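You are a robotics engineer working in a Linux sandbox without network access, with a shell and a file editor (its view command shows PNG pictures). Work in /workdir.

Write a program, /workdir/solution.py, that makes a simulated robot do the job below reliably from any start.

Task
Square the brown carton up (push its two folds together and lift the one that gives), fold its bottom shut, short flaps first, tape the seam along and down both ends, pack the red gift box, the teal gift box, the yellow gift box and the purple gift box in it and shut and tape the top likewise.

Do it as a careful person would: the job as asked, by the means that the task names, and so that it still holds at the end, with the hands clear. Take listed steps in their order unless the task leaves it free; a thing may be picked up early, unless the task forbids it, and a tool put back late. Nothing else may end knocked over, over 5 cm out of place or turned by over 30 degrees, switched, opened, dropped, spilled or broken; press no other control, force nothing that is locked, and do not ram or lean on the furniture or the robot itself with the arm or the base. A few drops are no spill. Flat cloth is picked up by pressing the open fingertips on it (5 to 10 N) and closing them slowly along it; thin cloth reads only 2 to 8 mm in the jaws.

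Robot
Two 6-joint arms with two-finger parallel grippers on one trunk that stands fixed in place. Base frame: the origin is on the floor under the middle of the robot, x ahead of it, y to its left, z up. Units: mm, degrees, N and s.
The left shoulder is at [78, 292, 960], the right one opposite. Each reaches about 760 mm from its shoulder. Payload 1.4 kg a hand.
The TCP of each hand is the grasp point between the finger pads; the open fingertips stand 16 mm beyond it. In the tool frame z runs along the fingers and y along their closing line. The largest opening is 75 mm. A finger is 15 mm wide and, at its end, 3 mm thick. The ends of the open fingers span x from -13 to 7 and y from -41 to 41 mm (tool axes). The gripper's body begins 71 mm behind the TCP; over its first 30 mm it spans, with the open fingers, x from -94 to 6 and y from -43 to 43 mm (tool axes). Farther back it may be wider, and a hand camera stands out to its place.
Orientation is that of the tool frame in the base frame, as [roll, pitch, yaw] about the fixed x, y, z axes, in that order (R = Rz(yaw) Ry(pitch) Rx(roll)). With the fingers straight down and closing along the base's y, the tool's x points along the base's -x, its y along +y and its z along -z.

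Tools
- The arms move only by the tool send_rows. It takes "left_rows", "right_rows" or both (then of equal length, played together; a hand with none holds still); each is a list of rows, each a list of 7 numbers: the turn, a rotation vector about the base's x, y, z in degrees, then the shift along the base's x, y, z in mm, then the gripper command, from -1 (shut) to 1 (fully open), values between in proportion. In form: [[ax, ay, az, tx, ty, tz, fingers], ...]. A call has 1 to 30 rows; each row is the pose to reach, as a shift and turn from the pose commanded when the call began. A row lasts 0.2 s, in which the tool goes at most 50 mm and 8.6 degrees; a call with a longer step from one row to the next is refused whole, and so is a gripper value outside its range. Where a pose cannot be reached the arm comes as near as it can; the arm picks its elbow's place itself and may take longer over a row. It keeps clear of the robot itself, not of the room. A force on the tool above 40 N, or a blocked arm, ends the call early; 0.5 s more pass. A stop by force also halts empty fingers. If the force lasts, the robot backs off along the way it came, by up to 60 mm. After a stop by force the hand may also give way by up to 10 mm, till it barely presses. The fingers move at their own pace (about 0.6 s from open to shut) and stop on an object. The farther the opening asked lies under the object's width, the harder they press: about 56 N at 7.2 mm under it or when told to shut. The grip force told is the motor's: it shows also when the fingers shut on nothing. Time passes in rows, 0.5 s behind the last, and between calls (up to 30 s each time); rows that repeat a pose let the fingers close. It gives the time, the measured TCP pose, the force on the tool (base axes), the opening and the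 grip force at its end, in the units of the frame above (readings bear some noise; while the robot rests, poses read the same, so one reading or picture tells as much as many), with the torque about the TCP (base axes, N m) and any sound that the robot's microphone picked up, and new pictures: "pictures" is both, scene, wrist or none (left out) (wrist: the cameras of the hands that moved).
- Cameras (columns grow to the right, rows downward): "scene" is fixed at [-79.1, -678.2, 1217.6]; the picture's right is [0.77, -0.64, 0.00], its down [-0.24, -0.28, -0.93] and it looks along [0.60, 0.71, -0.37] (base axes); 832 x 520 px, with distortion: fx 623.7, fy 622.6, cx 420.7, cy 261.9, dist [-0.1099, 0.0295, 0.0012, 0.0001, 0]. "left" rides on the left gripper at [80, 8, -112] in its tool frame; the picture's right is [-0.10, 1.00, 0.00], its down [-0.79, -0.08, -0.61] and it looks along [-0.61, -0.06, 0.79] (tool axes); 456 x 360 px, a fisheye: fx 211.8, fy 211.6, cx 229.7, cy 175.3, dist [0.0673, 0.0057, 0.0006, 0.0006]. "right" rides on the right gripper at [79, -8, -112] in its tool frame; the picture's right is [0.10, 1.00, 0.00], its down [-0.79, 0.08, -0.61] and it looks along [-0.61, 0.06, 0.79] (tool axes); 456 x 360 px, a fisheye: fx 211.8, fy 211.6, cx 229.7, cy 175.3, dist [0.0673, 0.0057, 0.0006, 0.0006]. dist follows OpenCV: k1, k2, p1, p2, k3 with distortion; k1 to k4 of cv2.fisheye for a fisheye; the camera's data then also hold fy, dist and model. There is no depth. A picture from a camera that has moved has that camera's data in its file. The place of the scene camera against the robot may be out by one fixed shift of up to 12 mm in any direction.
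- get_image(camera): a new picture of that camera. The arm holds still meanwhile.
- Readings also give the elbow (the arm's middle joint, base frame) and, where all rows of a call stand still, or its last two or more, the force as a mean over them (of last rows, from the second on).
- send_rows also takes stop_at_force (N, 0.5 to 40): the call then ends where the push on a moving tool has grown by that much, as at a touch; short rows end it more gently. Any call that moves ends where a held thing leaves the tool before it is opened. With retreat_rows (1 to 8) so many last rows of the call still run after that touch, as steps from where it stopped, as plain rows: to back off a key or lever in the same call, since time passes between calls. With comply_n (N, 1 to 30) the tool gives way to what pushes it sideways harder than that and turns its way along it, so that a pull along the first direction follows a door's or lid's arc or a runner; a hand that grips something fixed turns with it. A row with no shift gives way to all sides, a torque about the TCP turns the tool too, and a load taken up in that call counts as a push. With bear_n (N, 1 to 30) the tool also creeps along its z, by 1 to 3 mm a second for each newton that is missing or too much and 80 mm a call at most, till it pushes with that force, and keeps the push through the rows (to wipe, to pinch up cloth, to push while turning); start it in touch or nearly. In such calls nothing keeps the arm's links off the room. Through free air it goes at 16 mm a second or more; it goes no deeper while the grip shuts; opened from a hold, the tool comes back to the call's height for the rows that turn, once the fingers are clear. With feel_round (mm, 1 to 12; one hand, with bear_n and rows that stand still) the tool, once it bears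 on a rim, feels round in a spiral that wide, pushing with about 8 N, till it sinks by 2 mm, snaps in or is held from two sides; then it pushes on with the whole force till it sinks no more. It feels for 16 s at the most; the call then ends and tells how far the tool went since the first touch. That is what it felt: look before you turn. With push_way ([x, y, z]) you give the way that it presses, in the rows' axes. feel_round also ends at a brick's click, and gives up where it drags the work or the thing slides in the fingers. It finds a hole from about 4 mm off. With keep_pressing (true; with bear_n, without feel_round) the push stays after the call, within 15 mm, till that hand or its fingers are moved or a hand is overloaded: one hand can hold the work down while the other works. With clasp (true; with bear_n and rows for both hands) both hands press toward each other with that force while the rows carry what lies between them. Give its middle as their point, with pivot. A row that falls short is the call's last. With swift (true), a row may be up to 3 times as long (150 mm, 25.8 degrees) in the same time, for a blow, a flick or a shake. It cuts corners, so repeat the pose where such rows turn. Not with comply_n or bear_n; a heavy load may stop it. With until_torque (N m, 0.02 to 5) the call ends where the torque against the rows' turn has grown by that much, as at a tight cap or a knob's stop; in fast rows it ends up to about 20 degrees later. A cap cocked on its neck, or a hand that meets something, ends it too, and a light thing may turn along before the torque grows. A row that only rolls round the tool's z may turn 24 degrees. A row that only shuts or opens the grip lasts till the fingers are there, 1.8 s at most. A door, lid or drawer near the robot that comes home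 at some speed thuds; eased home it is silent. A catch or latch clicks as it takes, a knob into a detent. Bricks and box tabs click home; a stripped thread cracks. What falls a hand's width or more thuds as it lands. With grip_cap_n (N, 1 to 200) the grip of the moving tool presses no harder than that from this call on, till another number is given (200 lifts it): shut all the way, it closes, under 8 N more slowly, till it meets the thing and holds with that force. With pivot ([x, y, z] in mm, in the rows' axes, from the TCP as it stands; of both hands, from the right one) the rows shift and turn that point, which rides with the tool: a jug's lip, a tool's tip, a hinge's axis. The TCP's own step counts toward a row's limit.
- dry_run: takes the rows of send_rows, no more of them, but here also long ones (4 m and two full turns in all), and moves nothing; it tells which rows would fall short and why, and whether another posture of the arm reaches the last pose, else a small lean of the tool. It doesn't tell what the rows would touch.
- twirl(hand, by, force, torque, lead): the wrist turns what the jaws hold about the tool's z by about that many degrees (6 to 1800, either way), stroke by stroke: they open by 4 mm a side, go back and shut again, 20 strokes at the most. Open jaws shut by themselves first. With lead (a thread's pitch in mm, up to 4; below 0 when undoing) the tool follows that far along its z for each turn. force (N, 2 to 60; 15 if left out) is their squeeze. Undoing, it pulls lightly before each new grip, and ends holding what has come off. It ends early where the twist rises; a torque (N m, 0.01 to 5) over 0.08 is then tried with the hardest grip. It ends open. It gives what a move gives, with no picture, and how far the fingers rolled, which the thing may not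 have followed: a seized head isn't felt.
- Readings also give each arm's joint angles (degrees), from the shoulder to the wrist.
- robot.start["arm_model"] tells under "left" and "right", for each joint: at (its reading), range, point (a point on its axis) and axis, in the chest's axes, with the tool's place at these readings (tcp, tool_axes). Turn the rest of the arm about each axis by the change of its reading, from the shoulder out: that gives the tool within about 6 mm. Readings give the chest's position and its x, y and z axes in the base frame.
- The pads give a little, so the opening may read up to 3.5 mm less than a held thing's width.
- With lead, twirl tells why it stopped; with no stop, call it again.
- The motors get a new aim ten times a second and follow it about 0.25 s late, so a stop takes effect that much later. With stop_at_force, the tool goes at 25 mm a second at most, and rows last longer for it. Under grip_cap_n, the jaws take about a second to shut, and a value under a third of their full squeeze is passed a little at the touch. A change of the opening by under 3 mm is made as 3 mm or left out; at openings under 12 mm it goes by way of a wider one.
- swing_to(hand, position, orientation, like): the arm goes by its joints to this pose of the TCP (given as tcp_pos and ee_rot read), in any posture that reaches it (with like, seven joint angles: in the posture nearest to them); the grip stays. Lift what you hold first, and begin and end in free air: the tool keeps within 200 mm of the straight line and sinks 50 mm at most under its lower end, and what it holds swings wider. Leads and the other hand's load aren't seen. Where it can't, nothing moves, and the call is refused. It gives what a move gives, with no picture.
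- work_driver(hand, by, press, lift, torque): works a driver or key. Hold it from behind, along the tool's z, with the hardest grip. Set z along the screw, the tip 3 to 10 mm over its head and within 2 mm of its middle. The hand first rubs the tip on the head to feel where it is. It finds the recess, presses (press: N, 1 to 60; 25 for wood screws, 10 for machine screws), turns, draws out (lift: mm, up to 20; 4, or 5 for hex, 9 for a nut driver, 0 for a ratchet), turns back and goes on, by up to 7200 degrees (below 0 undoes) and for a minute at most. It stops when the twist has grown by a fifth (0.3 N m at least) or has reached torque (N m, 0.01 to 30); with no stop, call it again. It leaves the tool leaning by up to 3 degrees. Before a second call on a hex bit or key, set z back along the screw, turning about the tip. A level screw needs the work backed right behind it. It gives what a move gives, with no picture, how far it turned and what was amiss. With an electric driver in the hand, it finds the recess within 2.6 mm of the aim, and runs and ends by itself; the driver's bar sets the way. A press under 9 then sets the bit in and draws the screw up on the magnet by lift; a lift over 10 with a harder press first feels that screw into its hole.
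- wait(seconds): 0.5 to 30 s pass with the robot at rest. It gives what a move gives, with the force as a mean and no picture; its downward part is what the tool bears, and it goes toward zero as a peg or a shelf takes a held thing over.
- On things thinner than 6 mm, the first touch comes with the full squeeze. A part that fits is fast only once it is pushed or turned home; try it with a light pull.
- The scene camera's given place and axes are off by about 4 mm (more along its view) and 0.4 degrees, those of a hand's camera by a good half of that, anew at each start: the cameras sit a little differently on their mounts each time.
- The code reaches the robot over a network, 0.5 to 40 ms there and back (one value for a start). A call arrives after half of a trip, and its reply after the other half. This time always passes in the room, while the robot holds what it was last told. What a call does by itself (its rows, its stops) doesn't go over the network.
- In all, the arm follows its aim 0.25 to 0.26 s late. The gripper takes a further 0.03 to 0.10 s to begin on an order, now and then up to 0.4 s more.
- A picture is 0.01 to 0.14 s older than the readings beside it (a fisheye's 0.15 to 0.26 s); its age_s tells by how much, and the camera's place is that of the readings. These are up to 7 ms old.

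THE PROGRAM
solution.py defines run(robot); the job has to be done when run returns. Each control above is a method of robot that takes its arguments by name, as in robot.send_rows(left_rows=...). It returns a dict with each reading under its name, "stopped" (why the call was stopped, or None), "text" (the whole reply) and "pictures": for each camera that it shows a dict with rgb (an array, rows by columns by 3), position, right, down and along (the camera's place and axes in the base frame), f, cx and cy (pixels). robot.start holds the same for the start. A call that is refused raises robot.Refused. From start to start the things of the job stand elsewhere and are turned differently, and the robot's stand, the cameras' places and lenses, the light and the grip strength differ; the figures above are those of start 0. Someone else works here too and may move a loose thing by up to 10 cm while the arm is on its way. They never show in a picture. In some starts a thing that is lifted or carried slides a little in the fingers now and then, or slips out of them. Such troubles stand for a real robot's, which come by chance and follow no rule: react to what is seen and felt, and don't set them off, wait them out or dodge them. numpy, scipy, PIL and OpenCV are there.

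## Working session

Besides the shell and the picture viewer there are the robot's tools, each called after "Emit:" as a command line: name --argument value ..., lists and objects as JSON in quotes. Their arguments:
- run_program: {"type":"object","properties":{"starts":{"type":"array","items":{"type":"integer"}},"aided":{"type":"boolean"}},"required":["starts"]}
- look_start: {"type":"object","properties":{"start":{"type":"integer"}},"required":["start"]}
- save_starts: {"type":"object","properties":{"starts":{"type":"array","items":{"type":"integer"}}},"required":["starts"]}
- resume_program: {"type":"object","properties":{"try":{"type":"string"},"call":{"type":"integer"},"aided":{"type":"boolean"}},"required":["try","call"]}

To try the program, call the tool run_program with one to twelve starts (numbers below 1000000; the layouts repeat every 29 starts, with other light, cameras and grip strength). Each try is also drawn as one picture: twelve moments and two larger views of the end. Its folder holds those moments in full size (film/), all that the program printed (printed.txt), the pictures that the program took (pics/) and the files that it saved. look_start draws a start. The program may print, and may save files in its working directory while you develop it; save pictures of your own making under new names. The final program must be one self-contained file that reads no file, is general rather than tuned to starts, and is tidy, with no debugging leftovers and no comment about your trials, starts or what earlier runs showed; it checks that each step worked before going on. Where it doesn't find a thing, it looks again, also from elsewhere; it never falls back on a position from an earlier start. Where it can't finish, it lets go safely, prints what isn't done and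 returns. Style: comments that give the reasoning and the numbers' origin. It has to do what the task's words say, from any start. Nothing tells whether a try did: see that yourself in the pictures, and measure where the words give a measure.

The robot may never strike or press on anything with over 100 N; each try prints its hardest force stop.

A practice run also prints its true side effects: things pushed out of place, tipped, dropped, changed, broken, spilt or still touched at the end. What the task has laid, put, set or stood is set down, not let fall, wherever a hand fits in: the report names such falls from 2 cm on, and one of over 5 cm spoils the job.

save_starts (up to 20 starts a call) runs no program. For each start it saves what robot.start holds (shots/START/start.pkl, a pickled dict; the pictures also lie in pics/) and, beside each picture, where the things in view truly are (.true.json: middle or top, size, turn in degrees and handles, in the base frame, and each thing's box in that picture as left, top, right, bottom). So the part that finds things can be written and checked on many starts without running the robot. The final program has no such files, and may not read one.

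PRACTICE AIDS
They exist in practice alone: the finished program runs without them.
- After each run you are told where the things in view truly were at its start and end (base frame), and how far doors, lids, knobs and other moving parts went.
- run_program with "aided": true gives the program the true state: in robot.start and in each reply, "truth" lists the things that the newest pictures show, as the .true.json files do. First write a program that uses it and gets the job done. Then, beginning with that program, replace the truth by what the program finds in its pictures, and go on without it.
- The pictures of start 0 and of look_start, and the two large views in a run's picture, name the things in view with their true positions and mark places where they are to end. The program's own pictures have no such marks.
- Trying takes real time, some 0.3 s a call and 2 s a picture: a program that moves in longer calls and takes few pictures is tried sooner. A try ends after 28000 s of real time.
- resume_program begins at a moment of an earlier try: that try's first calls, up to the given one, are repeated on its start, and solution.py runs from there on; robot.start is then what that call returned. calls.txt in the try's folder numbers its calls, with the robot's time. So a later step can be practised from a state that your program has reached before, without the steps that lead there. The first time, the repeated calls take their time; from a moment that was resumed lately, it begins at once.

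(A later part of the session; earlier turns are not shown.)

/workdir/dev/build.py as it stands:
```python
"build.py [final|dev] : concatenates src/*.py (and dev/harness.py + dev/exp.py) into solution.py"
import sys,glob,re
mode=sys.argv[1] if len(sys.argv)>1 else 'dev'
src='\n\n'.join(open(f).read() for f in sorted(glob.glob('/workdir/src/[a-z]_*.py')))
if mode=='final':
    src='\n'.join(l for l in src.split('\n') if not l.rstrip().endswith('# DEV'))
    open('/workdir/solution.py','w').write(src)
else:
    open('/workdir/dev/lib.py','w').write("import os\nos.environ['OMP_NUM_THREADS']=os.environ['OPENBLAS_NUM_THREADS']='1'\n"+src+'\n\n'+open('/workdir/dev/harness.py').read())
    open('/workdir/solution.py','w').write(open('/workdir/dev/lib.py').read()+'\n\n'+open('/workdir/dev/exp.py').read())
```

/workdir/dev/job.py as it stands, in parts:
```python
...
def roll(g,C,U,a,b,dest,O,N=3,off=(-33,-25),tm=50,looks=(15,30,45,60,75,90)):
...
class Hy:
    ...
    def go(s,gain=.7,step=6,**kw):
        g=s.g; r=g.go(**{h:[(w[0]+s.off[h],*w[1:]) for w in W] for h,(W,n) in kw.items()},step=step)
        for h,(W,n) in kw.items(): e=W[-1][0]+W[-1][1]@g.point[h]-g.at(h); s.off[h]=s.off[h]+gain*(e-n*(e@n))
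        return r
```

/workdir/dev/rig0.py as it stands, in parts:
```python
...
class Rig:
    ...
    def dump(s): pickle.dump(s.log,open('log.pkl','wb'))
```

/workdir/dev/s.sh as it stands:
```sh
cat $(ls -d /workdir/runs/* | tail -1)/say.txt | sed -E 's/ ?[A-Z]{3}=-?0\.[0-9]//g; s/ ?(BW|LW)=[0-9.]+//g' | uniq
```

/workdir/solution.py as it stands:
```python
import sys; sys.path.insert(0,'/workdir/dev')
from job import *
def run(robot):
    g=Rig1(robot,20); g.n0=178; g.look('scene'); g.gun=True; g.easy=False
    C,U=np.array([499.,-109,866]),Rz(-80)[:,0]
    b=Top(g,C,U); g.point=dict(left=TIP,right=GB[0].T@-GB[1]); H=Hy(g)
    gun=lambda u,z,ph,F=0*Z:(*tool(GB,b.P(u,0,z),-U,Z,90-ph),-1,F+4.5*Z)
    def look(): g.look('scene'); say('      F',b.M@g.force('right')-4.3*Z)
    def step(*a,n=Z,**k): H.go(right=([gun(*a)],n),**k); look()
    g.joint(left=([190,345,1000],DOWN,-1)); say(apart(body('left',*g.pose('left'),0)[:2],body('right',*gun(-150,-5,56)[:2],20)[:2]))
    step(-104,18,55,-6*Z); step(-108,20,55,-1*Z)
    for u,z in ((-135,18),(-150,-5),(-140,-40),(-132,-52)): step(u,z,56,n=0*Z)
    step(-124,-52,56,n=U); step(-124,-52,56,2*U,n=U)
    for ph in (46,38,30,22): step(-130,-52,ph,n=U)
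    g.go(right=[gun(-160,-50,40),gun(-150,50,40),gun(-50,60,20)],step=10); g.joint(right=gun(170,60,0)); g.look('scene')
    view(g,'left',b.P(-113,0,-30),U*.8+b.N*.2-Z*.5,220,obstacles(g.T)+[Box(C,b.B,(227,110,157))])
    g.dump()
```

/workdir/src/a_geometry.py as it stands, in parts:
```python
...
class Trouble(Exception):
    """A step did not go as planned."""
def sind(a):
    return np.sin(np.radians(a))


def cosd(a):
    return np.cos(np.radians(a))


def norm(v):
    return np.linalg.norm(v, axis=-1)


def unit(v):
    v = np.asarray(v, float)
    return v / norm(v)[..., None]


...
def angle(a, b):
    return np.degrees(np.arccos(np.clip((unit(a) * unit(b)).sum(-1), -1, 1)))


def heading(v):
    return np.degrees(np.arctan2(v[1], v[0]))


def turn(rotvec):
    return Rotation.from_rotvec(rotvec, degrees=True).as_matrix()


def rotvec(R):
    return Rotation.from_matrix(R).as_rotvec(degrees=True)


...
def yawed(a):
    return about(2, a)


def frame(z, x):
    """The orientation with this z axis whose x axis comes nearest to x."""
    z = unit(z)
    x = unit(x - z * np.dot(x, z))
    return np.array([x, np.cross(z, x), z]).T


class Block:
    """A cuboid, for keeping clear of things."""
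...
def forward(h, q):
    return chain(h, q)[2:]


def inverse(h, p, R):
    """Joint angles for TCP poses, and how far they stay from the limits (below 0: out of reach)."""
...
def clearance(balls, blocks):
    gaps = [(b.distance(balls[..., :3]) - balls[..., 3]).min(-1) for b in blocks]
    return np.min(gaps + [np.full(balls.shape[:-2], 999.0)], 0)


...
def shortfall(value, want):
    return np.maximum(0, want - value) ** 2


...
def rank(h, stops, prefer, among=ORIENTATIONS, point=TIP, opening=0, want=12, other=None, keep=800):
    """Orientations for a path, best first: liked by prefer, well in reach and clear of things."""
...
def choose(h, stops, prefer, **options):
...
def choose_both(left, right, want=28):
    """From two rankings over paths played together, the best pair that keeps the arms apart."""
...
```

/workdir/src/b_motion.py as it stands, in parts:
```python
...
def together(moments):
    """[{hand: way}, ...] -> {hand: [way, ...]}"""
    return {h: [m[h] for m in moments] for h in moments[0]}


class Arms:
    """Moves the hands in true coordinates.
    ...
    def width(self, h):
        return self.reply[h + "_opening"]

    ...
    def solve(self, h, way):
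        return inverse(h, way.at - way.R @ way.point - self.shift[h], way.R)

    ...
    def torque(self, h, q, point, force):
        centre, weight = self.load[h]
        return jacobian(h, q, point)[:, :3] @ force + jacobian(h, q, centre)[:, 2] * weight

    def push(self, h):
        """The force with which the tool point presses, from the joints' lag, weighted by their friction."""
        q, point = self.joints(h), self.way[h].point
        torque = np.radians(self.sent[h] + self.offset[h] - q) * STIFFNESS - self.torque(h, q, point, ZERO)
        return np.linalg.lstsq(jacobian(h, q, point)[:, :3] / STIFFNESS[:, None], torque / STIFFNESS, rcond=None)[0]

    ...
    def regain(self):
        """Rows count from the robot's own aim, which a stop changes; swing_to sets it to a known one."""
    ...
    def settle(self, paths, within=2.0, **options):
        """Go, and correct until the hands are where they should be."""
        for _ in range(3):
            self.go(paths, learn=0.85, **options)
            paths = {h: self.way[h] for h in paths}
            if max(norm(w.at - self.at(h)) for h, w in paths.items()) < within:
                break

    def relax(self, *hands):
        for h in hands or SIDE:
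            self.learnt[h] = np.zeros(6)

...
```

```bash
cd /workdir; for r in 051 052; do cat runs/${r}_start20/solution.py; sed -E 's/ ?[A-Z]{3}=-?0\.[0-9]//g; s/ ?(BW|LW)=[0-9.]+//g' runs/${r}_start20/say.txt | cut -c1-130 | head -42; done; cat runs/033_start20/solution.py | tail -8; cat runs/018*4/solution.py | head -0
```

```text
import sys; sys.path.insert(0,'/workdir/dev')
from job import *
def run(robot):
    g=Rig1(robot,20); g.n0=152; g.look('scene'); g.gun=True; g.easy=False
    C,U=(np.array([503.,-146,866]),Rz(-82)[:,0]) if robot.start['clock']==0 else standing(g); say(C,U)
    b=Top(g,C,U); g.point=dict(left=TIP,right=GB[0].T@-GB[1]); Rl=frame(U*cosd(40)-Z*sind(40),-U)
    gun=lambda u,z,ph,F=0*Z:(*tool(GB,b.P(u,0,z),-U,Z,90-ph),-1,F+4.5*Z)
    def look(): g.look('scene'); say('      F',b.M@g.force('right')-4.3*Z,b.M@g.force('left'))
    left=lambda f:tip(b.P(-54,-14,7),Rl,.4,-11*Z+f*U); now=lambda:g.loc(g.at('right'))
    def step(*a,f=0,gain=.5,**k): g.go(left=left(f),right=gun(*a),step=5,**k); look()
    step(127,-45,-3,-6*U,f=4); u=now()[0]
    for z in (-30,-15,0): step(u,z,-3,-6*U+1.5*Z,f=4)
    step(u,22,0,-1*U+2*Z,f=0); step(u-26,24,3,-1*U); step(u-26,18,3,-1*U-6*Z); step(u-50,18,3,-2*U-6*Z,f=1); step(u-75,18,3,-2*U-6*Z,f=1)
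    g.look('left')
    g.go(left=[tip(b.P(-56,-12,12),Rl,.4),tip(b.P(-80,-12,40),Rl,.4)],step=8); look()
    g.dump()
state restored
    BBF=90.3 FBF=85.3 LBF=93.2 RBF=90.7 RW=88.0 [ 429 -155  866]y-82.0t90
[ 506.  -146.5  866. ] [ 0.14 -0.99  0.  ]
154 326.6 l(-52,-31,9) F(-1,1,-12) o53 r(112,-3,-43) F(0,4,4) o22  ['heard: rip']
    BBF=88.5 FBF=86.3 G[ 530 -322 1006]y111.0t89 LBF=93.2 RBF=90.7 RW=92.4 [ 428 -149  866]y-81.0t90
      F [-3.62 -0.55 -0.15] [  2.5    1.06 -12.79]
156 329.0 l(-52,-31,9) F(-2,1,-10) o53 r(91,3,-21) F(1,4,6) o22  ['heard: rip']
    BBF=88.5 FBF=86.4 G[ 531 -303 1026]y99.0t90 LBF=93.2 RBF=90.7 RW=92.4 [ 425 -130  866]y-81.0t90
      F [-2.46 -0.93  0.62] [  2.34   1.04 -12.68]
158 330.5 l(-52,-31,9) F(-2,1,-11) o53 r(91,5,-7) F(-1,5,6) o22  ['heard: rip']
    BBF=88.5 FBF=86.4 G[ 532 -302 1040]y97.0t90 LBF=93.2 RBF=90.7 RW=92.4 [ 425 -130  866]y-81.0t90
      F [-2.32 -1.63  1.06] [  2.34   1.04 -12.68]
160 332.0 l(-52,-31,8) F(-1,-1,-10) o53 r(51,1,20) F(-1,0,4) o22  
    BBF=89.1 FBF=88.7 G[ 528 -271 1062]y100.0t91 LBF=93.2 RBF=90.7 RW=90.6 [ 424 -124  866]y-80.0t90
      F [ 1.47 -2.    0.82] [  2.33   0.92 -12.55]
162 334.8 l(-62,-29,7) F(0,-1,-12) o53 r(101,13,38) F(0,0,4) o22  
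    BBF=90.1 FBF=89.7 G[ 534 -297 1090]y54.0t92 LBF=93.2 RBF=90.7 RW=90.6 [ 424 -124  866]y-80.0t90
      F [ 1.59 -1.58  0.95] [  1.1    1.42 -13.82]
164 337.1 l(-62,-29,7) F(0,0,-12) o53 r(78,6,29) F(-1,0,4) o22  
    BBF=90.1 FBF=89.8 G[ 527 -266 1083]y-91.0t90 LBF=93.2 RBF=90.7 RW=90.6 [ 424 -124  866]y-80.0t90
      F [ 1.35 -0.81 -0.05] [  1.1    1.42 -13.82]
166 340.6 l(-63,-29,6) F(0,-1,-12) o53 r(91,-40,-23) F(0,2,3) o22  
    BBF=90.3 FBF=90.3 G[ 506 -279 1033]y-150.0t80 LBF=93.2 RBF=90.7 RW=90.6 [ 424 -124  866]y-80.0t90
      F [-0.48  0.89 -2.16] [  1.26   1.43 -13.93]
168 342.8 l(-60,-31,7) F(-3,2,-12) o53 r(83,-40,-24) F(0,4,3) o22  
    BBF=90.3 FBF=90.2 G[ 503 -266 1034]y-139.0t80 LBF=93.2 RBF=90.7 RW=87.7 [ 423 -116  866]y-80.0t90
      F [-2.66  0.91 -2.17] [  1.86   1.36 -13.76]
170 344.7 l(-60,-30,7) F(0,1,-12) o53 r(76,-43,-26) F(0,6,4) o22  
    BBF=90.3 FBF=90.3 G[ 500 -255 1033]y-133.0t80 LBF=93.2 LTF=1.6 RBF=90.7 RW=87.4 [ 421 -110  866]y-80.0t90
      F [-3.58  0.78 -1.84] [  1.74   1.29 -13.75]
    BBF=90.3 FBF=90.3 G[ 500 -255 1033]y-133.0t80 LBF=93.2 RBF=90.7 RW=87.4 [ 421 -110  866]y-80.0t90
173 348.7 l(-89,-29,28) F(2,0,1) o53  ['heard: snap']
    BBF=53.2 FBF=53.1 G[ 497 -230 1030]y-150.0t80 LBF=93.2 RBF=90.7 RW=87.4 [426 -67 873]y-88.0t90
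      F [-0.54  0.82 -1.62] [ 0.5   1.38 -0.75]
import sys; sys.path.insert(0,'/workdir/dev')
from job import *
def run(robot):
    g=Rig1(robot,20); g.n0=160; g.look('scene'); g.gun=True; g.easy=False
    C,U=(np.array([503.,-116,866]),Rz(-80)[:,0]) if robot.start['clock']==0 else standing(g); say(C,U)
    b=Top(g,C,U); g.point=dict(left=TIP,right=GB[0].T@-GB[1]); Rl=frame(U*cosd(40)-Z*sind(40),-U); H=Hy(g)
    gun=lambda u,z,ph,F=0*Z:(*tool(GB,b.P(u,0,z),-U,Z,90-ph),-1,F+4.5*Z)
    def look(): g.look('scene'); say('      F',b.M@g.force('right')-4.3*Z)
    def step(*a,n=Z,**k): H.go(right=([gun(*a)],n),**k); look()
    step(80,18,0,-1*U-3*Z); step(70,18,0,-1*U-7*Z); step(50,18,0,-1*U-7*Z)
    pl=g.at('left'); g.go(left=[tip(pl+5*Z,Rl,.4),tip(pl+40*Z-20*U,Rl,.4)],step=10); look(); g.easy=True; g.joint(left=([330,300,1080],frame((.5,-.2,-1),(-1,0,0)))); g.easy=False
    for u,ph in ((20,12),(-20,26),(-60,40),(-95,52)): step(u,18,ph,-1*U-7*Z)
    g.dump()
state restored
    BBF=89.1 FBF=88.7 LBF=93.2 RBF=90.7 RW=90.6 [ 424 -124  866]y-80.0t90
[ 499. -109.  866.] [ 0.18 -0.98  0.  ]
162 334.4 r(71,0,17) F(0,0,2) o22  
    BBF=90.2 FBF=90.3 G[ 521 -230 1071]y132.0t89 LBF=93.2 RBF=90.7 RW=90.6 [ 424 -124  866]y-80.0t90
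      F [ 1.1  -0.7  -2.54]
164 336.5 r(71,-3,16) F(1,1,-2) o22  ['heard: rip']
    BBF=90.4 FBF=90.3 G[ 520 -228 1071]y152.0t89 LBF=93.2 RBF=90.7 RW=90.6 [ 424 -124  866]y-80.0t90
      F [ 0.27  0.46 -7.07]
166 338.1 r(52,-3,16) F(2,1,-1) o22  ['heard: rip']
    BBF=90.4 FBF=90.3 G[ 517 -209 1072]y171.0t89 LBF=93.2 RBF=90.7 RW=90.6 [ 424 -124  866]y-80.0t90
      F [-0.13  0.97 -7.45]
168 341.0 l(-50,-48,32) F(-1,1,0) o53  
    BBF=90.4 FBF=90.3 G[ 517 -209 1071]y169.0t89 LBF=93.2 RBF=90.7 RW=90.6 [ 424 -124  866]y-80.0t90
      F [-0.13  0.97 -7.45]
170 344.9 l(-426,-84,160) F(-1,0,-1) o53  
171 348.2 r(24,1,16) F(1,2,-1) o22  ['heard: rip']
    BBF=90.4 FBF=90.3 G[ 508 -148 1079]y-83.0t89 LBF=93.2 RBF=90.7 RW=90.6 [ 424 -124  866]y-80.0t90
      F [-0.01  1.01 -7.33]
173 352.2 r(-16,-1,18) F(0,1,-1) o22  ['heard: rip, rip, rip']
    BBF=90.4 FBF=90.2 G[ 492  -70 1079]y-81.0t89 LBF=93.2 RBF=90.7 RW=90.6 [ 424 -124  866]y-80.0t90
      F [-0.1   1.04 -6.58]
175 355.9 r(-54,-1,19) F(-1,-1,-2) o22  ['heard: rip, rip']
    BBF=90.4 FBF=90.2 G[ 478    5 1069]y-81.0t88 LBF=93.2 RBF=90.7 RW=90.6 [ 424 -124  866]y-80.0t90
      F [-1.19 -0.17 -4.91]
177 359.2 r(-94,-1,21) F(1,2,-2) o22  ['heard: rip, rip']
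    BBF=90.4 FBF=90.2 G[ 464   73 1053]y-80.0t88 LBF=93.2 RBF=90.7 RW=90.6 [ 424 -124  866]y-80.0t90
      F [-2.45 -0.93 -3.9 ]
import sys; sys.path.insert(0,'/workdir/dev')
from job import *
def run(robot):
    g=Rig1(robot,20); g.n0=59
    O=obstacles(load_start(20)[1],(460,-529,-10)); C=np.array([510.5,-140,819]); U=Rz(-83)[:,0]
    g.joint(left=tip((380,150,980),frame((.5,-.3,-1),(-1,0,0))),right=tip((380,-330,980),frame((.5,.3,-1),(-1,0,0))))
    stand(g,C,U,127,(500,-160),O)
    g.dump()
```

```bash
cd /workdir
cd src && cat > c_things.py <<'E'
# ---------------------------------------------------------------- the things of the job

SHORT, LONG = 0, 1
BOARD = 3.5  # thickness of the carton's card
FLAP = 76.4  # from hinge to edge
INSIDE = (150, 220)  # length of the short and the long walls
HALF_HEIGHT = (46.7, 50.7)  # the long walls are taller, so that their flaps lie on the short ones
FLAT = 2.1  # corner angle of the flat carton: the card's thickness keeps it from 0
SIDES = [(SHORT, -1), (SHORT, 1), (LONG, -1), (LONG, 1)]


class Carton:
    """The carton as a hinged model.

    U runs along the seam, to the right; A points to the end that is worked on; N = A x U points
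    away from the robot when it stands, and up when it lies. `corner` is 90 when it is square.
    `flaps` and `under` are the fold angles, in the order of SIDES, at that end and the other."""

    def __init__(self, centre, U, A=Z, corner=90.0, flaps=(0,) * 4, under=(0,) * 4):
        self.centre, self.U, self.A, self.N = np.array(centre, float), U, A, np.cross(A, U)
        self.corner, self.flaps, self.under = corner, flaps, under
        self.axes = np.array([U, self.N, A]).T
        self.yaw = heading(U)

    @classmethod
    def standing(cls, x, y, yaw, corner=90.0, sealed=False, flaps=(0,) * 4):
        """On its upright flaps, or on its sealed bottom."""
        height = HALF_HEIGHT[LONG] + (BOARD / 2 if sealed else FLAP)
        return cls((x, y, TABLE + height), yawed(yaw)[:, 0], Z, corner, flaps, (90 * sealed,) * 4)

    @classmethod
    def lying(cls, x, y, yaw, corner=90.0, sealed=False):
        """On a long wall, whose middle is at x, y, with the end to work on toward the robot."""
        U, ahead, _ = yawed(yaw).T
        centre = np.array([x, y, TABLE + BOARD]) + INSIDE[SHORT] / 2 * (U * cosd(corner) + Z * sind(corner))
        return cls(centre, U, -ahead, corner, under=(90 * sealed,) * 4)

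    def but(self, **changes):
        return Carton(**{key: changes.get(key, getattr(self, key)) for key in ("centre", "U", "A", "corner", "flaps", "under")})

    def point(self, u, n, a):
        """a counts from the short flaps' hinges."""
        return self.centre + self.axes @ [u, n, a + HALF_HEIGHT[SHORT]]

    def local(self, p):
        return (p - self.point(0, 0, 0)) @ self.axes

    def wall(self, kind, sign):
        """Its middle, its direction and its outward normal."""
        slant = self.U * cosd(self.corner) + self.N * sind(self.corner)
        along, across = (slant, self.U * INSIDE[LONG]) if kind == SHORT else (self.U, slant * INSIDE[SHORT])
        out = sign * unit(across - along * (across @ along))
        return self.centre + sign * across / 2 + out * BOARD / 2, along, out

    def flap(self, kind, sign, fold, end=1):
        """The middle of its hinge, its direction from there, and the normal of its outer face."""
        middle, _, out = self.wall(kind, sign)
        A = end * self.A
        return middle + A * HALF_HEIGHT[kind], A * cosd(fold) - out * sind(fold), out * cosd(fold) + A * sind(fold)

    def panels(self):
        """{(end, kind, sign): Block}; end 0 is the wall."""
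        panels = {}
        for k, (kind, sign) in enumerate(SIDES):
            middle, along, out = self.wall(kind, sign)
            panels[0, kind, sign] = Block(middle, np.array([along, self.A, out]).T, (INSIDE[kind], 2 * HALF_HEIGHT[kind], BOARD))
            for end, folds in ((1, self.flaps), (-1, self.under)):
                hinge, outward, normal = self.flap(kind, sign, folds[k], end)
                panels[end, kind, sign] = Block(hinge + outward * FLAP / 2, np.array([along, outward, normal]).T, (INSIDE[kind] - 6, FLAP, BOARD))
        return panels

    def blocks(self, *but_for):
        return [block for key, block in self.panels().items() if key not in but_for]

    def hull(self):
        """One block round the walls and what is below them."""
        top = self.point(0, 0, 6)
        size = (227 + 150 * abs(cosd(self.corner)), 150 * sind(self.corner) + 7, top[2] - TABLE)
        return Block((*top[:2], (top[2] + TABLE) / 2), self.axes, size)


GIFTS = ("red", "teal", "yellow", "purple")
GIFT = np.array([54, 54, 76.0])
ON_BOARD = TABLE + 8

# A thing that stands level: the middle of its foot, and its yaw.
Place = namedtuple("Place", "foot yaw")


def gift_block(gift):
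    return Block(gift.foot + Z * GIFT[2] / 2, yawed(gift.yaw), GIFT)


# The tape gun in its own frame: the origin is the roller's middle, x runs from the handle to the
# nose, y from the roller's side to the roll's. It lies with z up.
ROLL = np.array([-104.5, 57.5, 0])  # middle of the roll of tape, whose radius is 55
GUN_CENTRE, GUN_WEIGHT = np.array([-121, 50, 0.0]), 4.4
GUN_BALLS = np.array([(x, 33, 0, 20) for x in (-281, -251, -221, -191)] + [(-6, 8, z, 20) for z in (-15, 15)]
                     + [(*(ROLL + 28 * yawed(a)[:, 0]), 36) for a in range(0, 360, 60)], float)


def gun_frame(gun):
    """Origin and axes of a lying gun, whose Place is that of its roll."""
    axes = yawed(gun.yaw)
    return gun.foot + Z * 29 - axes @ ROLL, axes


def gun_blocks(gun):
    origin, axes = gun_frame(gun)
    return ([Block(origin + axes @ [-232, 33, 0], axes, (126, 22, 36)), Block(origin + axes @ [-16, 10, 0], axes, (60, 50, 58))]
            + [Block(origin + axes @ ROLL, axes @ yawed(a), (102, 43, 58)) for a in (0, 45, 90, 135)])
E
cat > f_steps.py <<'E'
# ---------------------------------------------------------------- the job

WORK_YAW = -52.0
PARK = {"left": Way(np.array([250, 230, 990.0]), DOWN, 75), "right": Way(np.array([250, -110, 990.0]), DOWN, 75)}
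ASIDE = Way(np.array([210, 335, 990.0]), DOWN)  # the left hand, clear of the swing of the tape gun

# Ways to pinch a flap, in its frame (along the hinge, normal, toward the edge).
PINCHES = np.array([frame((sind(a), 0, -cosd(a)), s * X) for a in range(-60, 61, 5) for s in (1, -1)])
PINCH_AT = 57  # from the hinge: the pads lie wholly on the flap


def flap_frame(box, sign, u, fold):
    hinge, outward, _ = box.flap(LONG, sign, fold)
    return hinge + box.U * u + outward * PINCH_AT, np.array([box.U, np.cross(outward, box.U), outward]).T


def between(a, b, f):
    return a + (b - a) * f


def ease(f):
    f = np.clip(f, 0, 1)
    return f * f * (3 - 2 * f)


class Job:
    def __init__(self, robot):
        self.arms = Arms(robot)
        self.eyes = Eyes(robot, self.arms)
        self.box = None

    def around(self):
        return ROOM + self.eyes.blocks()

    def travel(self, **goals):
        self.arms.travel(goals, self.around() + self.box.blocks())

    def spot(self, length, width, yaw, wish, room=12, overhang=15):
        """The free place nearest to `wish` for a footprint of this size."""
        x, y = np.meshgrid(np.arange(330, 640, 5.0), np.arange(-330, 20, 5.0))
        centres = np.c_[x.ravel(), y.ravel(), np.full(x.size, TABLE + 4)]
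        k = np.linspace(-0.5, 0.5, 9)
        rim = np.array([(a * length, b * width, 0) for a in k for b in k if max(abs(a), abs(b)) == 0.5]) @ yawed(yaw).T
        points = centres[:, None] + rim
        free = clearance(np.concatenate([points, np.zeros(points.shape[:2] + (1,))], -1), self.eyes.footprints())
        cost = norm(centres[:, :2] - wish) + 5 * shortfall(free, room) + 2 * shortfall(points[..., 0].min(1), self.eyes.edge - overhang)
        note('spot', centres[cost.argmin()], free[cost.argmin()])  # DEV
        return centres[cost.argmin(), :2]

    def work_spot(self):
        """The tape gun pushes the carton some way along its seam, so room is left at its left end."""
        U = yawed(WORK_YAW)[:2, 0]
        return self.spot(227 + 24, 157, WORK_YAW, np.array([455, -140]) - 12 * U) + 12 * U

    # -------- squaring

    def open_up(self):
        """Press the lower layer down by its ledge and lift the right fold."""
        arms, flat = self.arms, self.box
        U, V = flat.U, -flat.A
        axes, origin = np.array([U, V, Z]).T, flat.wall(LONG, -1)[0] + Z * BOARD / 2
        at = lambda u, v, z: origin + axes @ [u, v, z]
        lying = lambda corner: Carton.lying(*origin[:2], flat.yaw, corner)
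        gifts = [gift_block(g) for g in self.eyes.gifts.values()]
        reach = lambda c: np.array([(*at(-110 + r * cosd(c), v, r * sind(c)), 4) for r in range(30, 151, 20) for v in range(-120, 121, 30)])
        widest = max([c for c in range(90, 121, 2) if clearance(reach(c), gifts) > 12] + [90])
        sweep = Block(at(40, 0, 85), axes, (540, 254, 130))
        pin = choose("left", [Stop(at(0, v, z), blocks=self.around() + [sweep]) for v, z in ((-125, 0), (-140, 45))],
                     lambda G: angle(G[..., 2], axes @ [0.1, 0.75, -0.8]) ** 2 / 50 + angle(G[..., 0], -U) ** 2 / 600, want=8)
        edge = np.array([0, -37.5, 16])  # the tip of the outer finger, whose pad is the ramp under the fold
        start, end = frame(axes @ [-0.65, 0.2, -1], -V), axes @ frame((-0.68, 0.21, -0.7), np.array([-0.14, -0.98, -0.15]))

        def lift(corner, force=1.5):
            R = turn(rotvec(end @ start.T) * np.clip((corner - 15) / 45, 0, 1)) @ start
            return Way(at(110 + 142 * cosd(corner), -35, 142 * sind(corner) - 4 * cosd(corner)), R, 75,
                       force * (Z * cosd(corner) - U * sind(corner)), edge)

        self.travel(left=Way(at(0, -142, 60), pin, 0), right=Way(at(272, -35, 70), start, 75, point=edge))
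        arms.settle({"left": Way(at(0, -140, 22), pin), "right": Way(at(272, -35, 40), start, point=edge)})
        arms.settle({"left": Way(at(0, -140, 6.5), pin), "right": Way(at(272, -35, 4), start, point=edge)}, pace=10)
        arms.go({"left": Way(at(0, -119, 6.5), pin), "right": Way(at(272, -35, -2.5), start, point=edge)}, pace=4)
        arms.go({"left": [Way(at(0, -119, 0), pin, force=-f * Z) for f in (3, 9)]}, pace=5)
        arms.go({"right": Way(at(252, -35, -3.5), start, force=-3 * U, point=edge)}, pace=4)
        arms.go({"right": [lift(c) for c in (0, 10, 20, 30)]}, pace=8)
        self.eyes.peek()  # DEV
        arms.go({"right": [lift(c) for c in np.linspace(40, widest + 3, 9)]}, pace=12)
        arms.wait(9)  # a crease keeps more of its bend when it is held
        self.eyes.peek()  # DEV
        arms.go({"right": [lift(c, 0) for c in np.linspace(widest, 45, 7)]}, pace=15)
        arms.go({"left": [Way(at(0, -125, 0), pin), Way(at(0, -160, 45), pin)],
                 "right": [lift(45, 0), lift(45, 0)._replace(at=at(255, -45, 150))]}, pace=15)
        self.box = lying(0.55 * widest)

    def stand_up(self, sealed):
        """Pinch the upper flap of the lying carton and turn it onto its far end, at the work place."""
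        arms, box = self.arms, self.box
        x, y = self.work_spot()
        goal = Carton.standing(x, y, WORK_YAW, box.corner, sealed)
        depth, half = goal.centre[2] - TABLE, box.centre[2] - TABLE

        def pose(t, steepest):
            """The carton tipped by t and the flap's fold; from `free` on the hand keeps its pitch."""
            free = steepest - 10
            f = min(t / free, 1)
            U, ahead, _ = yawed(between(box.yaw, goal.yaw, ease(f))).T
            centre = between(box.centre, goal.centre, ease(f) * 0.65 + 0.35 * ease(t / 90))
            centre[2] = TABLE + half * cosd(t) + depth * sind(t) + 10 * np.sqrt(abs(np.sin(np.pi * f))) - 3 * (t > free)
            return box.but(centre=centre, U=U, A=turn(-U * t) @ -ahead), t - between(15, steepest, f)

        options = []
        for u, steepest in ((u, s) for u in (-50, -25, 0, 25) for s in (70, 84)):
            states = [pose(t, steepest) for t in (0, 20, 40, 60, 75, 90)]
            frames = [flap_frame(b, 1, u, fold) for b, fold in states]
            stops = [Stop(p, F @ frames[0][1].T, self.around()) for p, F in frames]
            stops += [Stop(frames[0][0] - 12 * Z + d * box.A, np.eye(3), self.around() + box.blocks((1, LONG, 1)), [box.panels()[1, LONG, 1]]) for d in (0, 45)]
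            stops += [stops[5]._replace(at=stops[5].at + z * Z, blocks=goal.blocks((1, LONG, 1))) for z in (0, 50)]
            best = rank("right", stops, lambda G: (G[..., 2] @ box.U) ** 2 * 4, among=frames[0][1] @ PINCHES, point=ZERO, opening=38)
            balance = u + 75 * cosd(box.corner)  # how far the pinch is from above the carton's middle
            options.append((best.cost[0] + abs(balance) / 15 + (84 - steepest) / 7, best.room[0], u, steepest, frames[0][1].T @ best.R[0]))
        cost, room, u, steepest, grip = min(options, key=lambda o: o[0])
        note('stand', cost, room, u, steepest, grip.round(2).tolist())  # DEV
        if room < -3:
            raise Trouble("no way to turn the carton up")

        def way(t):
            b, fold = pose(t, steepest)
            p, F = flap_frame(b, 1, u, fold)
            return Way(p, F @ grip, point=ZERO)

        level = way(0)._replace(at=way(0).at - 13 * Z)  # the flap is level till the hand lifts it
        before = level._replace(at=level.at - 45 * level.R[:, 2], opening=38)
        self.travel(right=before._replace(at=before.at + 25 * Z))
        arms.settle({"right": before})
        arms.go({"right": level}, pace=10, learn=0.5)
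        self.pinch({"right": way(0)})
        for first, last in ((0, 30), (30, steepest - 10), (steepest - 10, 90)):
            arms.go({"right": [way(t) for t in np.linspace(first, last, 6)[1:]]}, pace=14)
            self.eyes.peek()  # DEV
        done = way(90)
        done = done._replace(at=done.at + goal.N * PINCH_AT * cosd(steepest) * 0.6, opening=40)
        arms.go({"right": done}, dwell=3)
        arms.relax()
        arms.go({"right": done._replace(at=done.at + 55 * Z)})
        self.box = goal

    def pinch(self, ways):
        self.arms.go({h: w._replace(opening=0) for h, w in ways.items()}, dwell=6, grip_cap_n=25)
        note('pinch', [self.arms.width(h) for h in ways])  # DEV

    def pull_square(self, widest=135, hold=10):
        """Pinch both long flaps and pull the corners past square, since the creases spring back."""
        arms, box = self.arms, self.box
        x, y = self.work_spot()
        goal = Carton.standing(x, y, WORK_YAW)
        state = lambda f, corner: box.but(centre=between(box.centre, goal.centre, f), U=yawed(between(box.yaw, goal.yaw, f))[:, 0], corner=corner)
        states = [state(0, box.corner), state(1, 90), state(1, widest)]
        grips, rankings = {"left": (1, -70), "right": (-1, 70)}, {}
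        for h, (sign, u) in grips.items():
            frames = [flap_frame(b, sign, u, 0) for b in states]
            stops = [Stop(p + z * Z, F @ frames[0][1].T, self.around() + b.blocks((1, LONG, sign)), [b.panels()[1, LONG, sign]])
                     for b, (p, F) in zip(states, frames) for z in (0, 50)]
            rankings[h] = rank(h, stops, lambda G: (G[..., 2] @ box.U) ** 2 * 4, among=frames[0][1] @ PINCHES, point=ZERO, opening=30, want=10)
        chosen = choose_both(**rankings)

        def ways(b, up=0, opening=None, pull=0):
            frames = {h: flap_frame(b, *grips[h], 0) for h in SIDE}
            line = unit(frames["right"][0] - frames["left"][0])
            return {h: Way(p + up * Z, F @ box.axes.T @ chosen[h], opening, SIDE[h] * pull * line, ZERO) for h, (p, F) in frames.items()}

        self.travel(**ways(box, 75, 45))
        arms.settle(ways(box, 48))
        arms.go(ways(box), pace=10, learn=0.5)
        self.pinch(ways(box))
        self.eyes.peek()  # DEV
        corners = np.linspace(box.corner, widest, 9)
        arms.go(together([ways(state(min(k / 4, 1), c), pull=min(k, 3)) for k, c in enumerate(corners)]), pace=12)
        self.eyes.peek()  # DEV
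        arms.go(ways(state(1, widest), pull=6))
        arms.wait(hold)
        self.eyes.peek()  # DEV
        arms.go(together([ways(state(1, c)) for c in np.linspace(widest, 90, 5)]), pace=15, learn=0.7)
        arms.go(ways(goal))
        self.eyes.peek()  # DEV
        arms.go(ways(goal, opening=40), dwell=3)
        arms.relax()
        arms.go(ways(goal, 55))
        self.box = goal

    # -------- folding

    def fold_short(self, folds):
        """Push both short flaps in with the shut fingertips, by {hand: angle}; returns their ways."""
        arms, box = self.arms, self.box
        lean = 0.2  # share of the flap's turn that the hand follows

        def place(h, fold, out=4):
            hinge, outward, normal = box.flap(SHORT, SIDE[h], fold)
            return hinge + 54 * outward + out * normal, turn(-box.N * SIDE[h] * fold * lean), normal

        rankings = {}
        for h, s in SIDE.items():
            stops = []
            for share, out, up in ((0, 28, 40), (0, 25, 0), (0, 4, 0), (0.4, 4, 0), (0.7, 4, 0), (1, 4, 0)):
                p, T, _ = place(h, share * folds[h], out)
                flap = box.but(flaps=(share * folds[h],) * 2 + (0, 0)).panels()[1, SHORT, s]
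                stops.append(Stop(p + up * Z, T, self.around() + box.blocks((1, SHORT, -1), (1, SHORT, 1)), [flap]))
            rankings[h] = rank(h, stops, lambda G: angle(G[..., 2], -Z - 0.9 * s * box.U) ** 2 / 100 + angle(G[..., 0], s * box.U - 0.9 * Z) ** 2 / 1500)
        chosen = choose_both(**rankings)

        def ways(share, out=4, up=0, effort=1):
            result = {}
            for h in SIDE:
                p, T, normal = place(h, share * folds[h], out)
                result[h] = Way(p + up * Z, T @ chosen[h], 0, -normal * effort * 4.5 * min(share * 10, 1))
            return result

        self.travel(**ways(0, 28, 40))
        arms.go(ways(0, 25), learn=0.8)
        for first, last in ((0, 0.3), (0.3, 0.6), (0.6, 0.85), (0.85, 0.97), (0.97, 1)):
            arms.go(together([ways(f) for f in np.linspace(first, last, 4)]), pace=11, learn=0.5)
            self.eyes.peek()  # DEV
        arms.wait(9)
        return ways

    def ramps(self, signs, stops_of=None):
        """Hand orientations to fold the long flaps {hand: sign}, and a function for their ways."""
        box = self.box
        rankings = {}
        for h, sign in signs.items():
            inward, stops = -sign * box.N, []
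            for fold, up in ((0, 40), (0, 0), (30, 0), (60, 0), (90, 0)):
                panels = box.but(flaps=(90, 90, fold, fold)).panels()
                stops.append(Stop(ramp_place(box, sign, SIDE[h] * 8, 42, fold, up), np.eye(3), self.around(), [panels[1, LONG, -1], panels[1, LONG, 1], box.hull()]))
            rankings[h] = rank(h, stops, lambda G: (ridge_slopes(G, inward).min(-1) - 42) ** 2 / 20
                               + 30 * shortfall(-SIDE[h] * G[..., 2] @ box.U, 0.3) + 30 * shortfall(SIDE[h] * G[..., 0] @ box.U, 0.1), want=16)
        chosen = choose_both(**rankings)

        def way(h, fold, up=0, effort=1.0):
            sign, R = signs[h], chosen[h]
            slopes = ridge_slopes(R, -sign * box.N)
            tilt = np.interp(fold, (0, 45, 65, 90), (slopes.min() - 10, 30, 20, 0))
            lever = np.interp(fold, (80 - slopes.min(), 90 - slopes.min()), (FLAP, FLAP - RAMP_REACH))
            force = (-sign * box.N * sind(tilt) - Z * cosd(tilt)) * (380 + 1.5 * fold) / lever / sind(tilt + fold)
            return Way(ramp_place(box, sign, SIDE[h] * 8, slopes.min(), fold, up), R, 0, effort * force, RIDGE_TIPS[slopes.argmin()])

        return way

    def fold_bottom(self):
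        arms = self.arms
        short = self.fold_short({"left": 145, "right": 145})
        arms.relax()
        arms.go(together([short(f, effort=0) for f in (0.8, 0.6, 0.48)] + [short(0.42, up=75, effort=0)]))
        self.box = self.box.but(flaps=(90, 90, 0, 0))

    def fold_long(self):
        arms = self.arms
        ramp = self.ramps({"left": -1, "right": 1})
        both = lambda *a, **k: {h: ramp(h, *a, **k) for h in SIDE}
        self.travel(**both(0, 55, 0))
        arms.go(both(0, 25, 0), learn=0.8)
        arms.go(both(0, 12, 0), learn=0.8)
        arms.go(both(0, 0, 0.7), pace=9)
        for first, last in ((0, 15), (15, 30), (30, 50), (50, 70), (70, 92)):
            arms.go(together([both(f) for f in np.linspace(first, last, 3)[1:]]), pace=9, learn=0.4)
            self.eyes.peek()  # DEV
        arms.go(both(92, effort=1.3), dwell=25)
        self.eyes.peek()  # DEV
        arms.relax()
        arms.go(together([both(f, effort=0.2) for f in (90, 70, 45)] + [both(35, 50, 0)]))
        self.box = self.box.but(flaps=(90, 90, 50, 50))


RIDGE_TIPS = np.array([(x, y, 16.0) for x in (-8, 7) for y in (-3, 3)])
RIDGES = unit(np.array([(x, y, -20) for x in (-33, 7) for y in (-11, 11)]) - RIDGE_TIPS)
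RAMP_REACH = 24


def ridge_slopes(R, inward):
    """Slopes of the shut fingers' four long edges, seen along the flap's edge."""
    ridges = RIDGES @ np.swapaxes(R, -1, -2)
    return np.degrees(np.arctan2(ridges[..., 2], ridges @ inward))


def ramp_place(box, sign, u, slope, fold, up):
    """Where the fingertip is while the sloping fingers lie on a long flap's edge."""
    hinge, outward, normal = box.flap(LONG, sign, fold)
    slope = min(slope, 90 - fold)
    down = RAMP_REACH * (sign * box.N * cosd(slope) - Z * sind(slope))
    return hinge + box.U * u + outward * FLAP + normal * BOARD / 2 + down + Z * up + sign * box.N * 0.6 * min(up, 25)
E
cat > /workdir/dev/harness.py <<'E'
# ================================================================ DEV HARNESS
import pickle,sys
np.set_printoptions(precision=1,suppress=True,linewidth=220)
_out=None; CALL=[0]; JOB=[None]
I=lambda v:'('+','.join(str(int(round(x))) for x in v)+')'
def _f(a):
    if isinstance(a,(float,np.floating)): return f'{a:.1f}'
    if isinstance(a,(tuple,list)) and not hasattr(a,'_fields'): return '['+' '.join(x if isinstance(x,str) else f'{x:.2f}'.rstrip('0').rstrip('.') if isinstance(x,float) else _f(x) for x in a)+']'
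    return str(a)
def note(*a):
    global _out
    if _out is None: _out=open('say.txt','w')
    print(*map(_f,a),file=_out,flush=True)
TRUTH={}
def _truth(r):
    for t in r.get('truth',[]): TRUTH[t['name']]=dict(t,call=CALL[0])
def _log(s):
    CALL[0]+=1; r=s.reply; b=JOB[0].box if JOB[0] else None; _truth(r)
    if not hasattr(s,'_last'): s._last={}
    out=[]
    for h in SIDE:
        w=s.way[h]
        if s._last.get(h) is w and norm(s._last[h+'p']-s.at(h))<2: continue
        s._last[h]=w; s._last[h+'p']=s.at(h); L=(lambda v:v@b.axes) if b else (lambda v:v)
        out.append(f"{h[0]}{I(b.local(s.at(h)) if b else s.at(h))} e{I(L(s.at(h)-w.at))} F{I(L(s.push(h)))} o{s.width(h):.0f}")
    note(CALL[0],f"{r['clock']:.0f}s",*out,r['stopped'] or '',r.get('heard',''))
Arms.log=_log
def state(r):
    T={t['name']:t for t in r.get('truth',[])}; out=[]
    for n,t in T.items():
        if 'now' in t and (abs(t['now'])>1.5) and not any(k in n for k in('back wall','left wall')): out.append(''.join(w[0] for w in n.split()[2:]).upper()+f"={t['now']:.0f}")
    if 'brown carton left wall' in T and 'brown carton right wall' in T:
        a,b=[np.array(T[f'brown carton {s} wall']['centre']) for s in('left','right')]; out.append(I((a+b)/2)+f'y{heading(b-a):.0f}')
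    if 'brown carton' in T: out.append(f"t{T['brown carton']['tilt']}")
    note('     ',*sorted(out))
class TruthEyes:
    def __init__(s,robot,arms):
        s.robot,s.arms=robot,arms; _truth(robot.start); s.gifts={}; s.boards=[]; s.gun=None; s.edge=300; s.card=[]
    def blocks(s): return s.boards+s.card+[gift_block(g) for g in s.gifts.values()]+(gun_blocks(s.gun) if s.gun else [])
    def footprints(s): return s.boards+s.card
    def peek(s,*cams):
        for c in cams or ('scene',):
            r=s.robot.get_image(camera=c); CALL[0]+=1; _truth(r)
        state(r)
    def layout20(s):
        s.edge=265; s.boards=[Block((439,123,744),yawed(86),(200,200,8)),Block((460,-529,744),yawed(-10),(330,160,8))]
        s.gun=Place(np.array([460,-529,ON_BOARD])+yawed(-10)@[36.5,7.5,0],-10.)
        s.gifts={c:Place(np.array([x,y,ON_BOARD]),a) for c,x,y,a in(('red',485,70,89),('teal',492,170,82),('yellow',385,77,84),('purple',393,177,91))}
        s.card=[Block((730,-130,860),yawed(10),(120,400,240))]
    def carton(s,guess):
        s.peek(); T={n[13:]:t for n,t in TRUTH.items() if n.startswith('brown carton')}
        a,b=[np.array(T[f'{k} wall']['centre']) for k in('left','right')]; U=unit((b-a)*[1,1,0]); c=T['right wall']['now']
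        return guess.but(centre=(a+b)/2,U=U,A=Z if guess.A[2]>.5 else np.cross(U,Z),corner=c+FLAT*(c<20))
def _key(r): return np.array([r['clock'],*r['right_tcp_pos'],*r['left_tcp_pos']])
def keep(job,tag=''):
    a={k:v for k,v in job.arms.__dict__.items() if k not in('robot','reply','_last')}; e={k:v for k,v in job.eyes.__dict__.items() if k not in('robot','arms')}
    j={k:v for k,v in job.__dict__.items() if k not in('arms','eyes')}
    job.arms.wait(.5); note('=== KEPT',tag,'at call',CALL[0])
    def enc(v):
        if isinstance(v,(Block,Carton)): return ('@',type(v).__name__,v.__dict__)
        if hasattr(v,'_fields'): return ('@',type(v).__name__,[enc(x) for x in v])
        if isinstance(v,dict): return {k:enc(x) for k,x in v.items()}
        if isinstance(v,list): return [enc(x) for x in v]
        if type(v).__module__==enc.__module__ and hasattr(v,'__dict__'): return ('@',type(v).__name__,enc(v.__dict__))
        return v
    if not FAKE: pickle.dump((enc(a),enc(e),enc(j),CALL[0],TRUTH),open('/workdir/dev/st/'+'_'.join(map(str,_key(job.arms.reply))),'wb'))
def restore(job):
    def dec(v):
        if isinstance(v,tuple) and v and isinstance(v[0],str) and v[0]=='@':
            c=globals()[v[1]]
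            if isinstance(v[2],list): return c(*map(dec,v[2]))
            o=c.__new__(c); o.__dict__.update(dec(v[2])); return o
        if isinstance(v,dict): return {k:dec(x) for k,x in v.items()}
        if isinstance(v,list): return [dec(x) for x in v]
        return v
    me=_key(job.arms.reply); d,f=min((abs(np.array(f.split('_'),float)-me).max(),f) for f in os.listdir('/workdir/dev/st'))
    assert d<2,'no state'
    a,e,j,CALL[0],T=pickle.load(open('/workdir/dev/st/'+f,'rb')); job.arms.__dict__.update(dec(a)); job.eyes.__dict__.update(dec(e)); job.__dict__.update(dec(j)); TRUTH.update(T); JOB[0]=job
FAKE=False
if 'Eyes' not in globals(): Eyes=TruthEyes
def start20(robot):
    job=Job(robot); JOB[0]=job; CALL[0]=18; cal=pickle.load(open('/workdir/dev/cal_20.pkl','rb')); job.eyes.layout20()
    for h in SIDE: job.arms.offset[h]=cal[h][:6]; job.arms.shift[h]=cal[h][12:15]
    job.arms.regain(); return job
E
cat > /workdir/dev/fake.py <<'E'
"kinematic stand-in for the robot: checks reach of an experiment without the simulator"
import sys,os,pickle,time; sys.path.insert(0,'/workdir/dev')
import lib; from lib import *
lib.FAKE=True; lib._out=sys.stdout
class F:
    class Refused(Exception): pass
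    def __init__(s,i=20):
        s.start=pickle.load(open(f'/workdir/shots/{i}/start.pkl','rb')); s.r=dict(s.start); s.r['stopped']=None; s.t=0
        s.p={h:(np.array(s.start[h+'_tcp_pos']),Rotation.from_euler('xyz',s.start[h+'_ee_rot'],degrees=True).as_matrix()) for h in SIDE}
    def send_rows(s,left_rows=None,right_rows=None,**k):
        r=dict(s.r); s.t+=.2*len(left_rows or right_rows)+.5; r['clock']=s.t
        assert not(left_rows and right_rows) or len(left_rows)==len(right_rows)
        for h,rows in (('left',left_rows),('right',right_rows)):
            if rows:
                last=s.p[h]
                for w in rows:
                    p,R=s.p[h][0]+w[3:6],turn(w[:3])@s.p[h][1]; q,m=inverse(h,p,R)
                    if m<0: print('ROW OUT',h,p,q)
                    if norm(p-last[0])>50 or norm(rotvec(R@last[1].T))>8.6: print('ROW LONG',h,norm(p-last[0]),norm(rotvec(R@last[1].T)))
                    last=p,R
                s.p[h]=(p,R); r[h+'_tcp_pos']=list(p); r[h+'_ee_rot']=list(Rotation.from_matrix(R).as_euler('xyz',degrees=True)); r[h+'_opening']=(w[6]+1)*37.5
        a=getattr(s,'arms',None)
        for h in SIDE if a else ():   # pretend that the world pushes back exactly
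            w=a.way[h]; q=inverse(h,*s.p[h])[0]; q=q-np.degrees(a.torque(h,a.solve(h,w)[0],w.point,w.force)/STIFFNESS); p,R=forward(h,q)
            r[h+'_tcp_pos']=list(p); r[h+'_ee_rot']=list(Rotation.from_matrix(R).as_euler('xyz',degrees=True))
            if norm(p-s.p[h][0])>100: print('LAG',h,norm(p-s.p[h][0]).round())
        s.r=r; return r
    def wait(s,seconds): s.t+=seconds; return s.r
    def swing_to(s,**k): return s.r
    def get_image(s,camera): return {'pictures':s.start['pictures'],'truth':[]}
def quiet():
    lib.Arms.log=lambda s:None; lib.TruthEyes.peek=lambda s,*a:None
E
mkdir -p /workdir/dev/st; cd /workdir; cat > dev/exp.py <<'E'
def run(robot):
    job=start20(robot); job.box=job.eyes.carton(Carton.lying(0,0,0,FLAT))
E
cat > dev/t3.py <<'E'
from fake import *
quiet(); r=F(); job=start20(r); r.arms=job.arms; job.box=Carton.lying(440,-125,-84,FLAT); t=time.time()
for f in (job.open_up,lambda:job.stand_up(False),job.pull_square,job.fold_bottom,job.fold_long):
    f(); print('--',r.t,time.time()-t)
E
python3 dev/build.py; python3 dev/t3.py
```

```text
choose left 2.6 4.6 [[-0.1 0.99 -0.05] [0.59 0.02 -0.81]]
travel {'right': (484, 49), 'left': (550, 6)}
-- 36.8 5.523161888122559
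spot [ 445. -135.  744.] 11.2
stand 72.8 -11.0 -25 84 [[0.64 -0 0.77] [-0 -1 0] [0.77 0 -0.64]]Traceback (most recent call last):
  File "/workdir/dev/t3.py", line 4, in <module>
    f(); print('--',r.t,time.time()-t)
    ~^^
  File "/workdir/dev/t3.py", line 3, in <lambda>
    for f in (job.open_up,lambda:job.stand_up(False),job.pull_square,job.fold_bottom,job.fold_long):
                                 ~~~~~~~~~~~~^^^^^^^
  File "/workdir/dev/lib.py", line 729, in stand_up
    raise Trouble("no way to turn the carton up")
lib.Trouble: no way to turn the carton up
```

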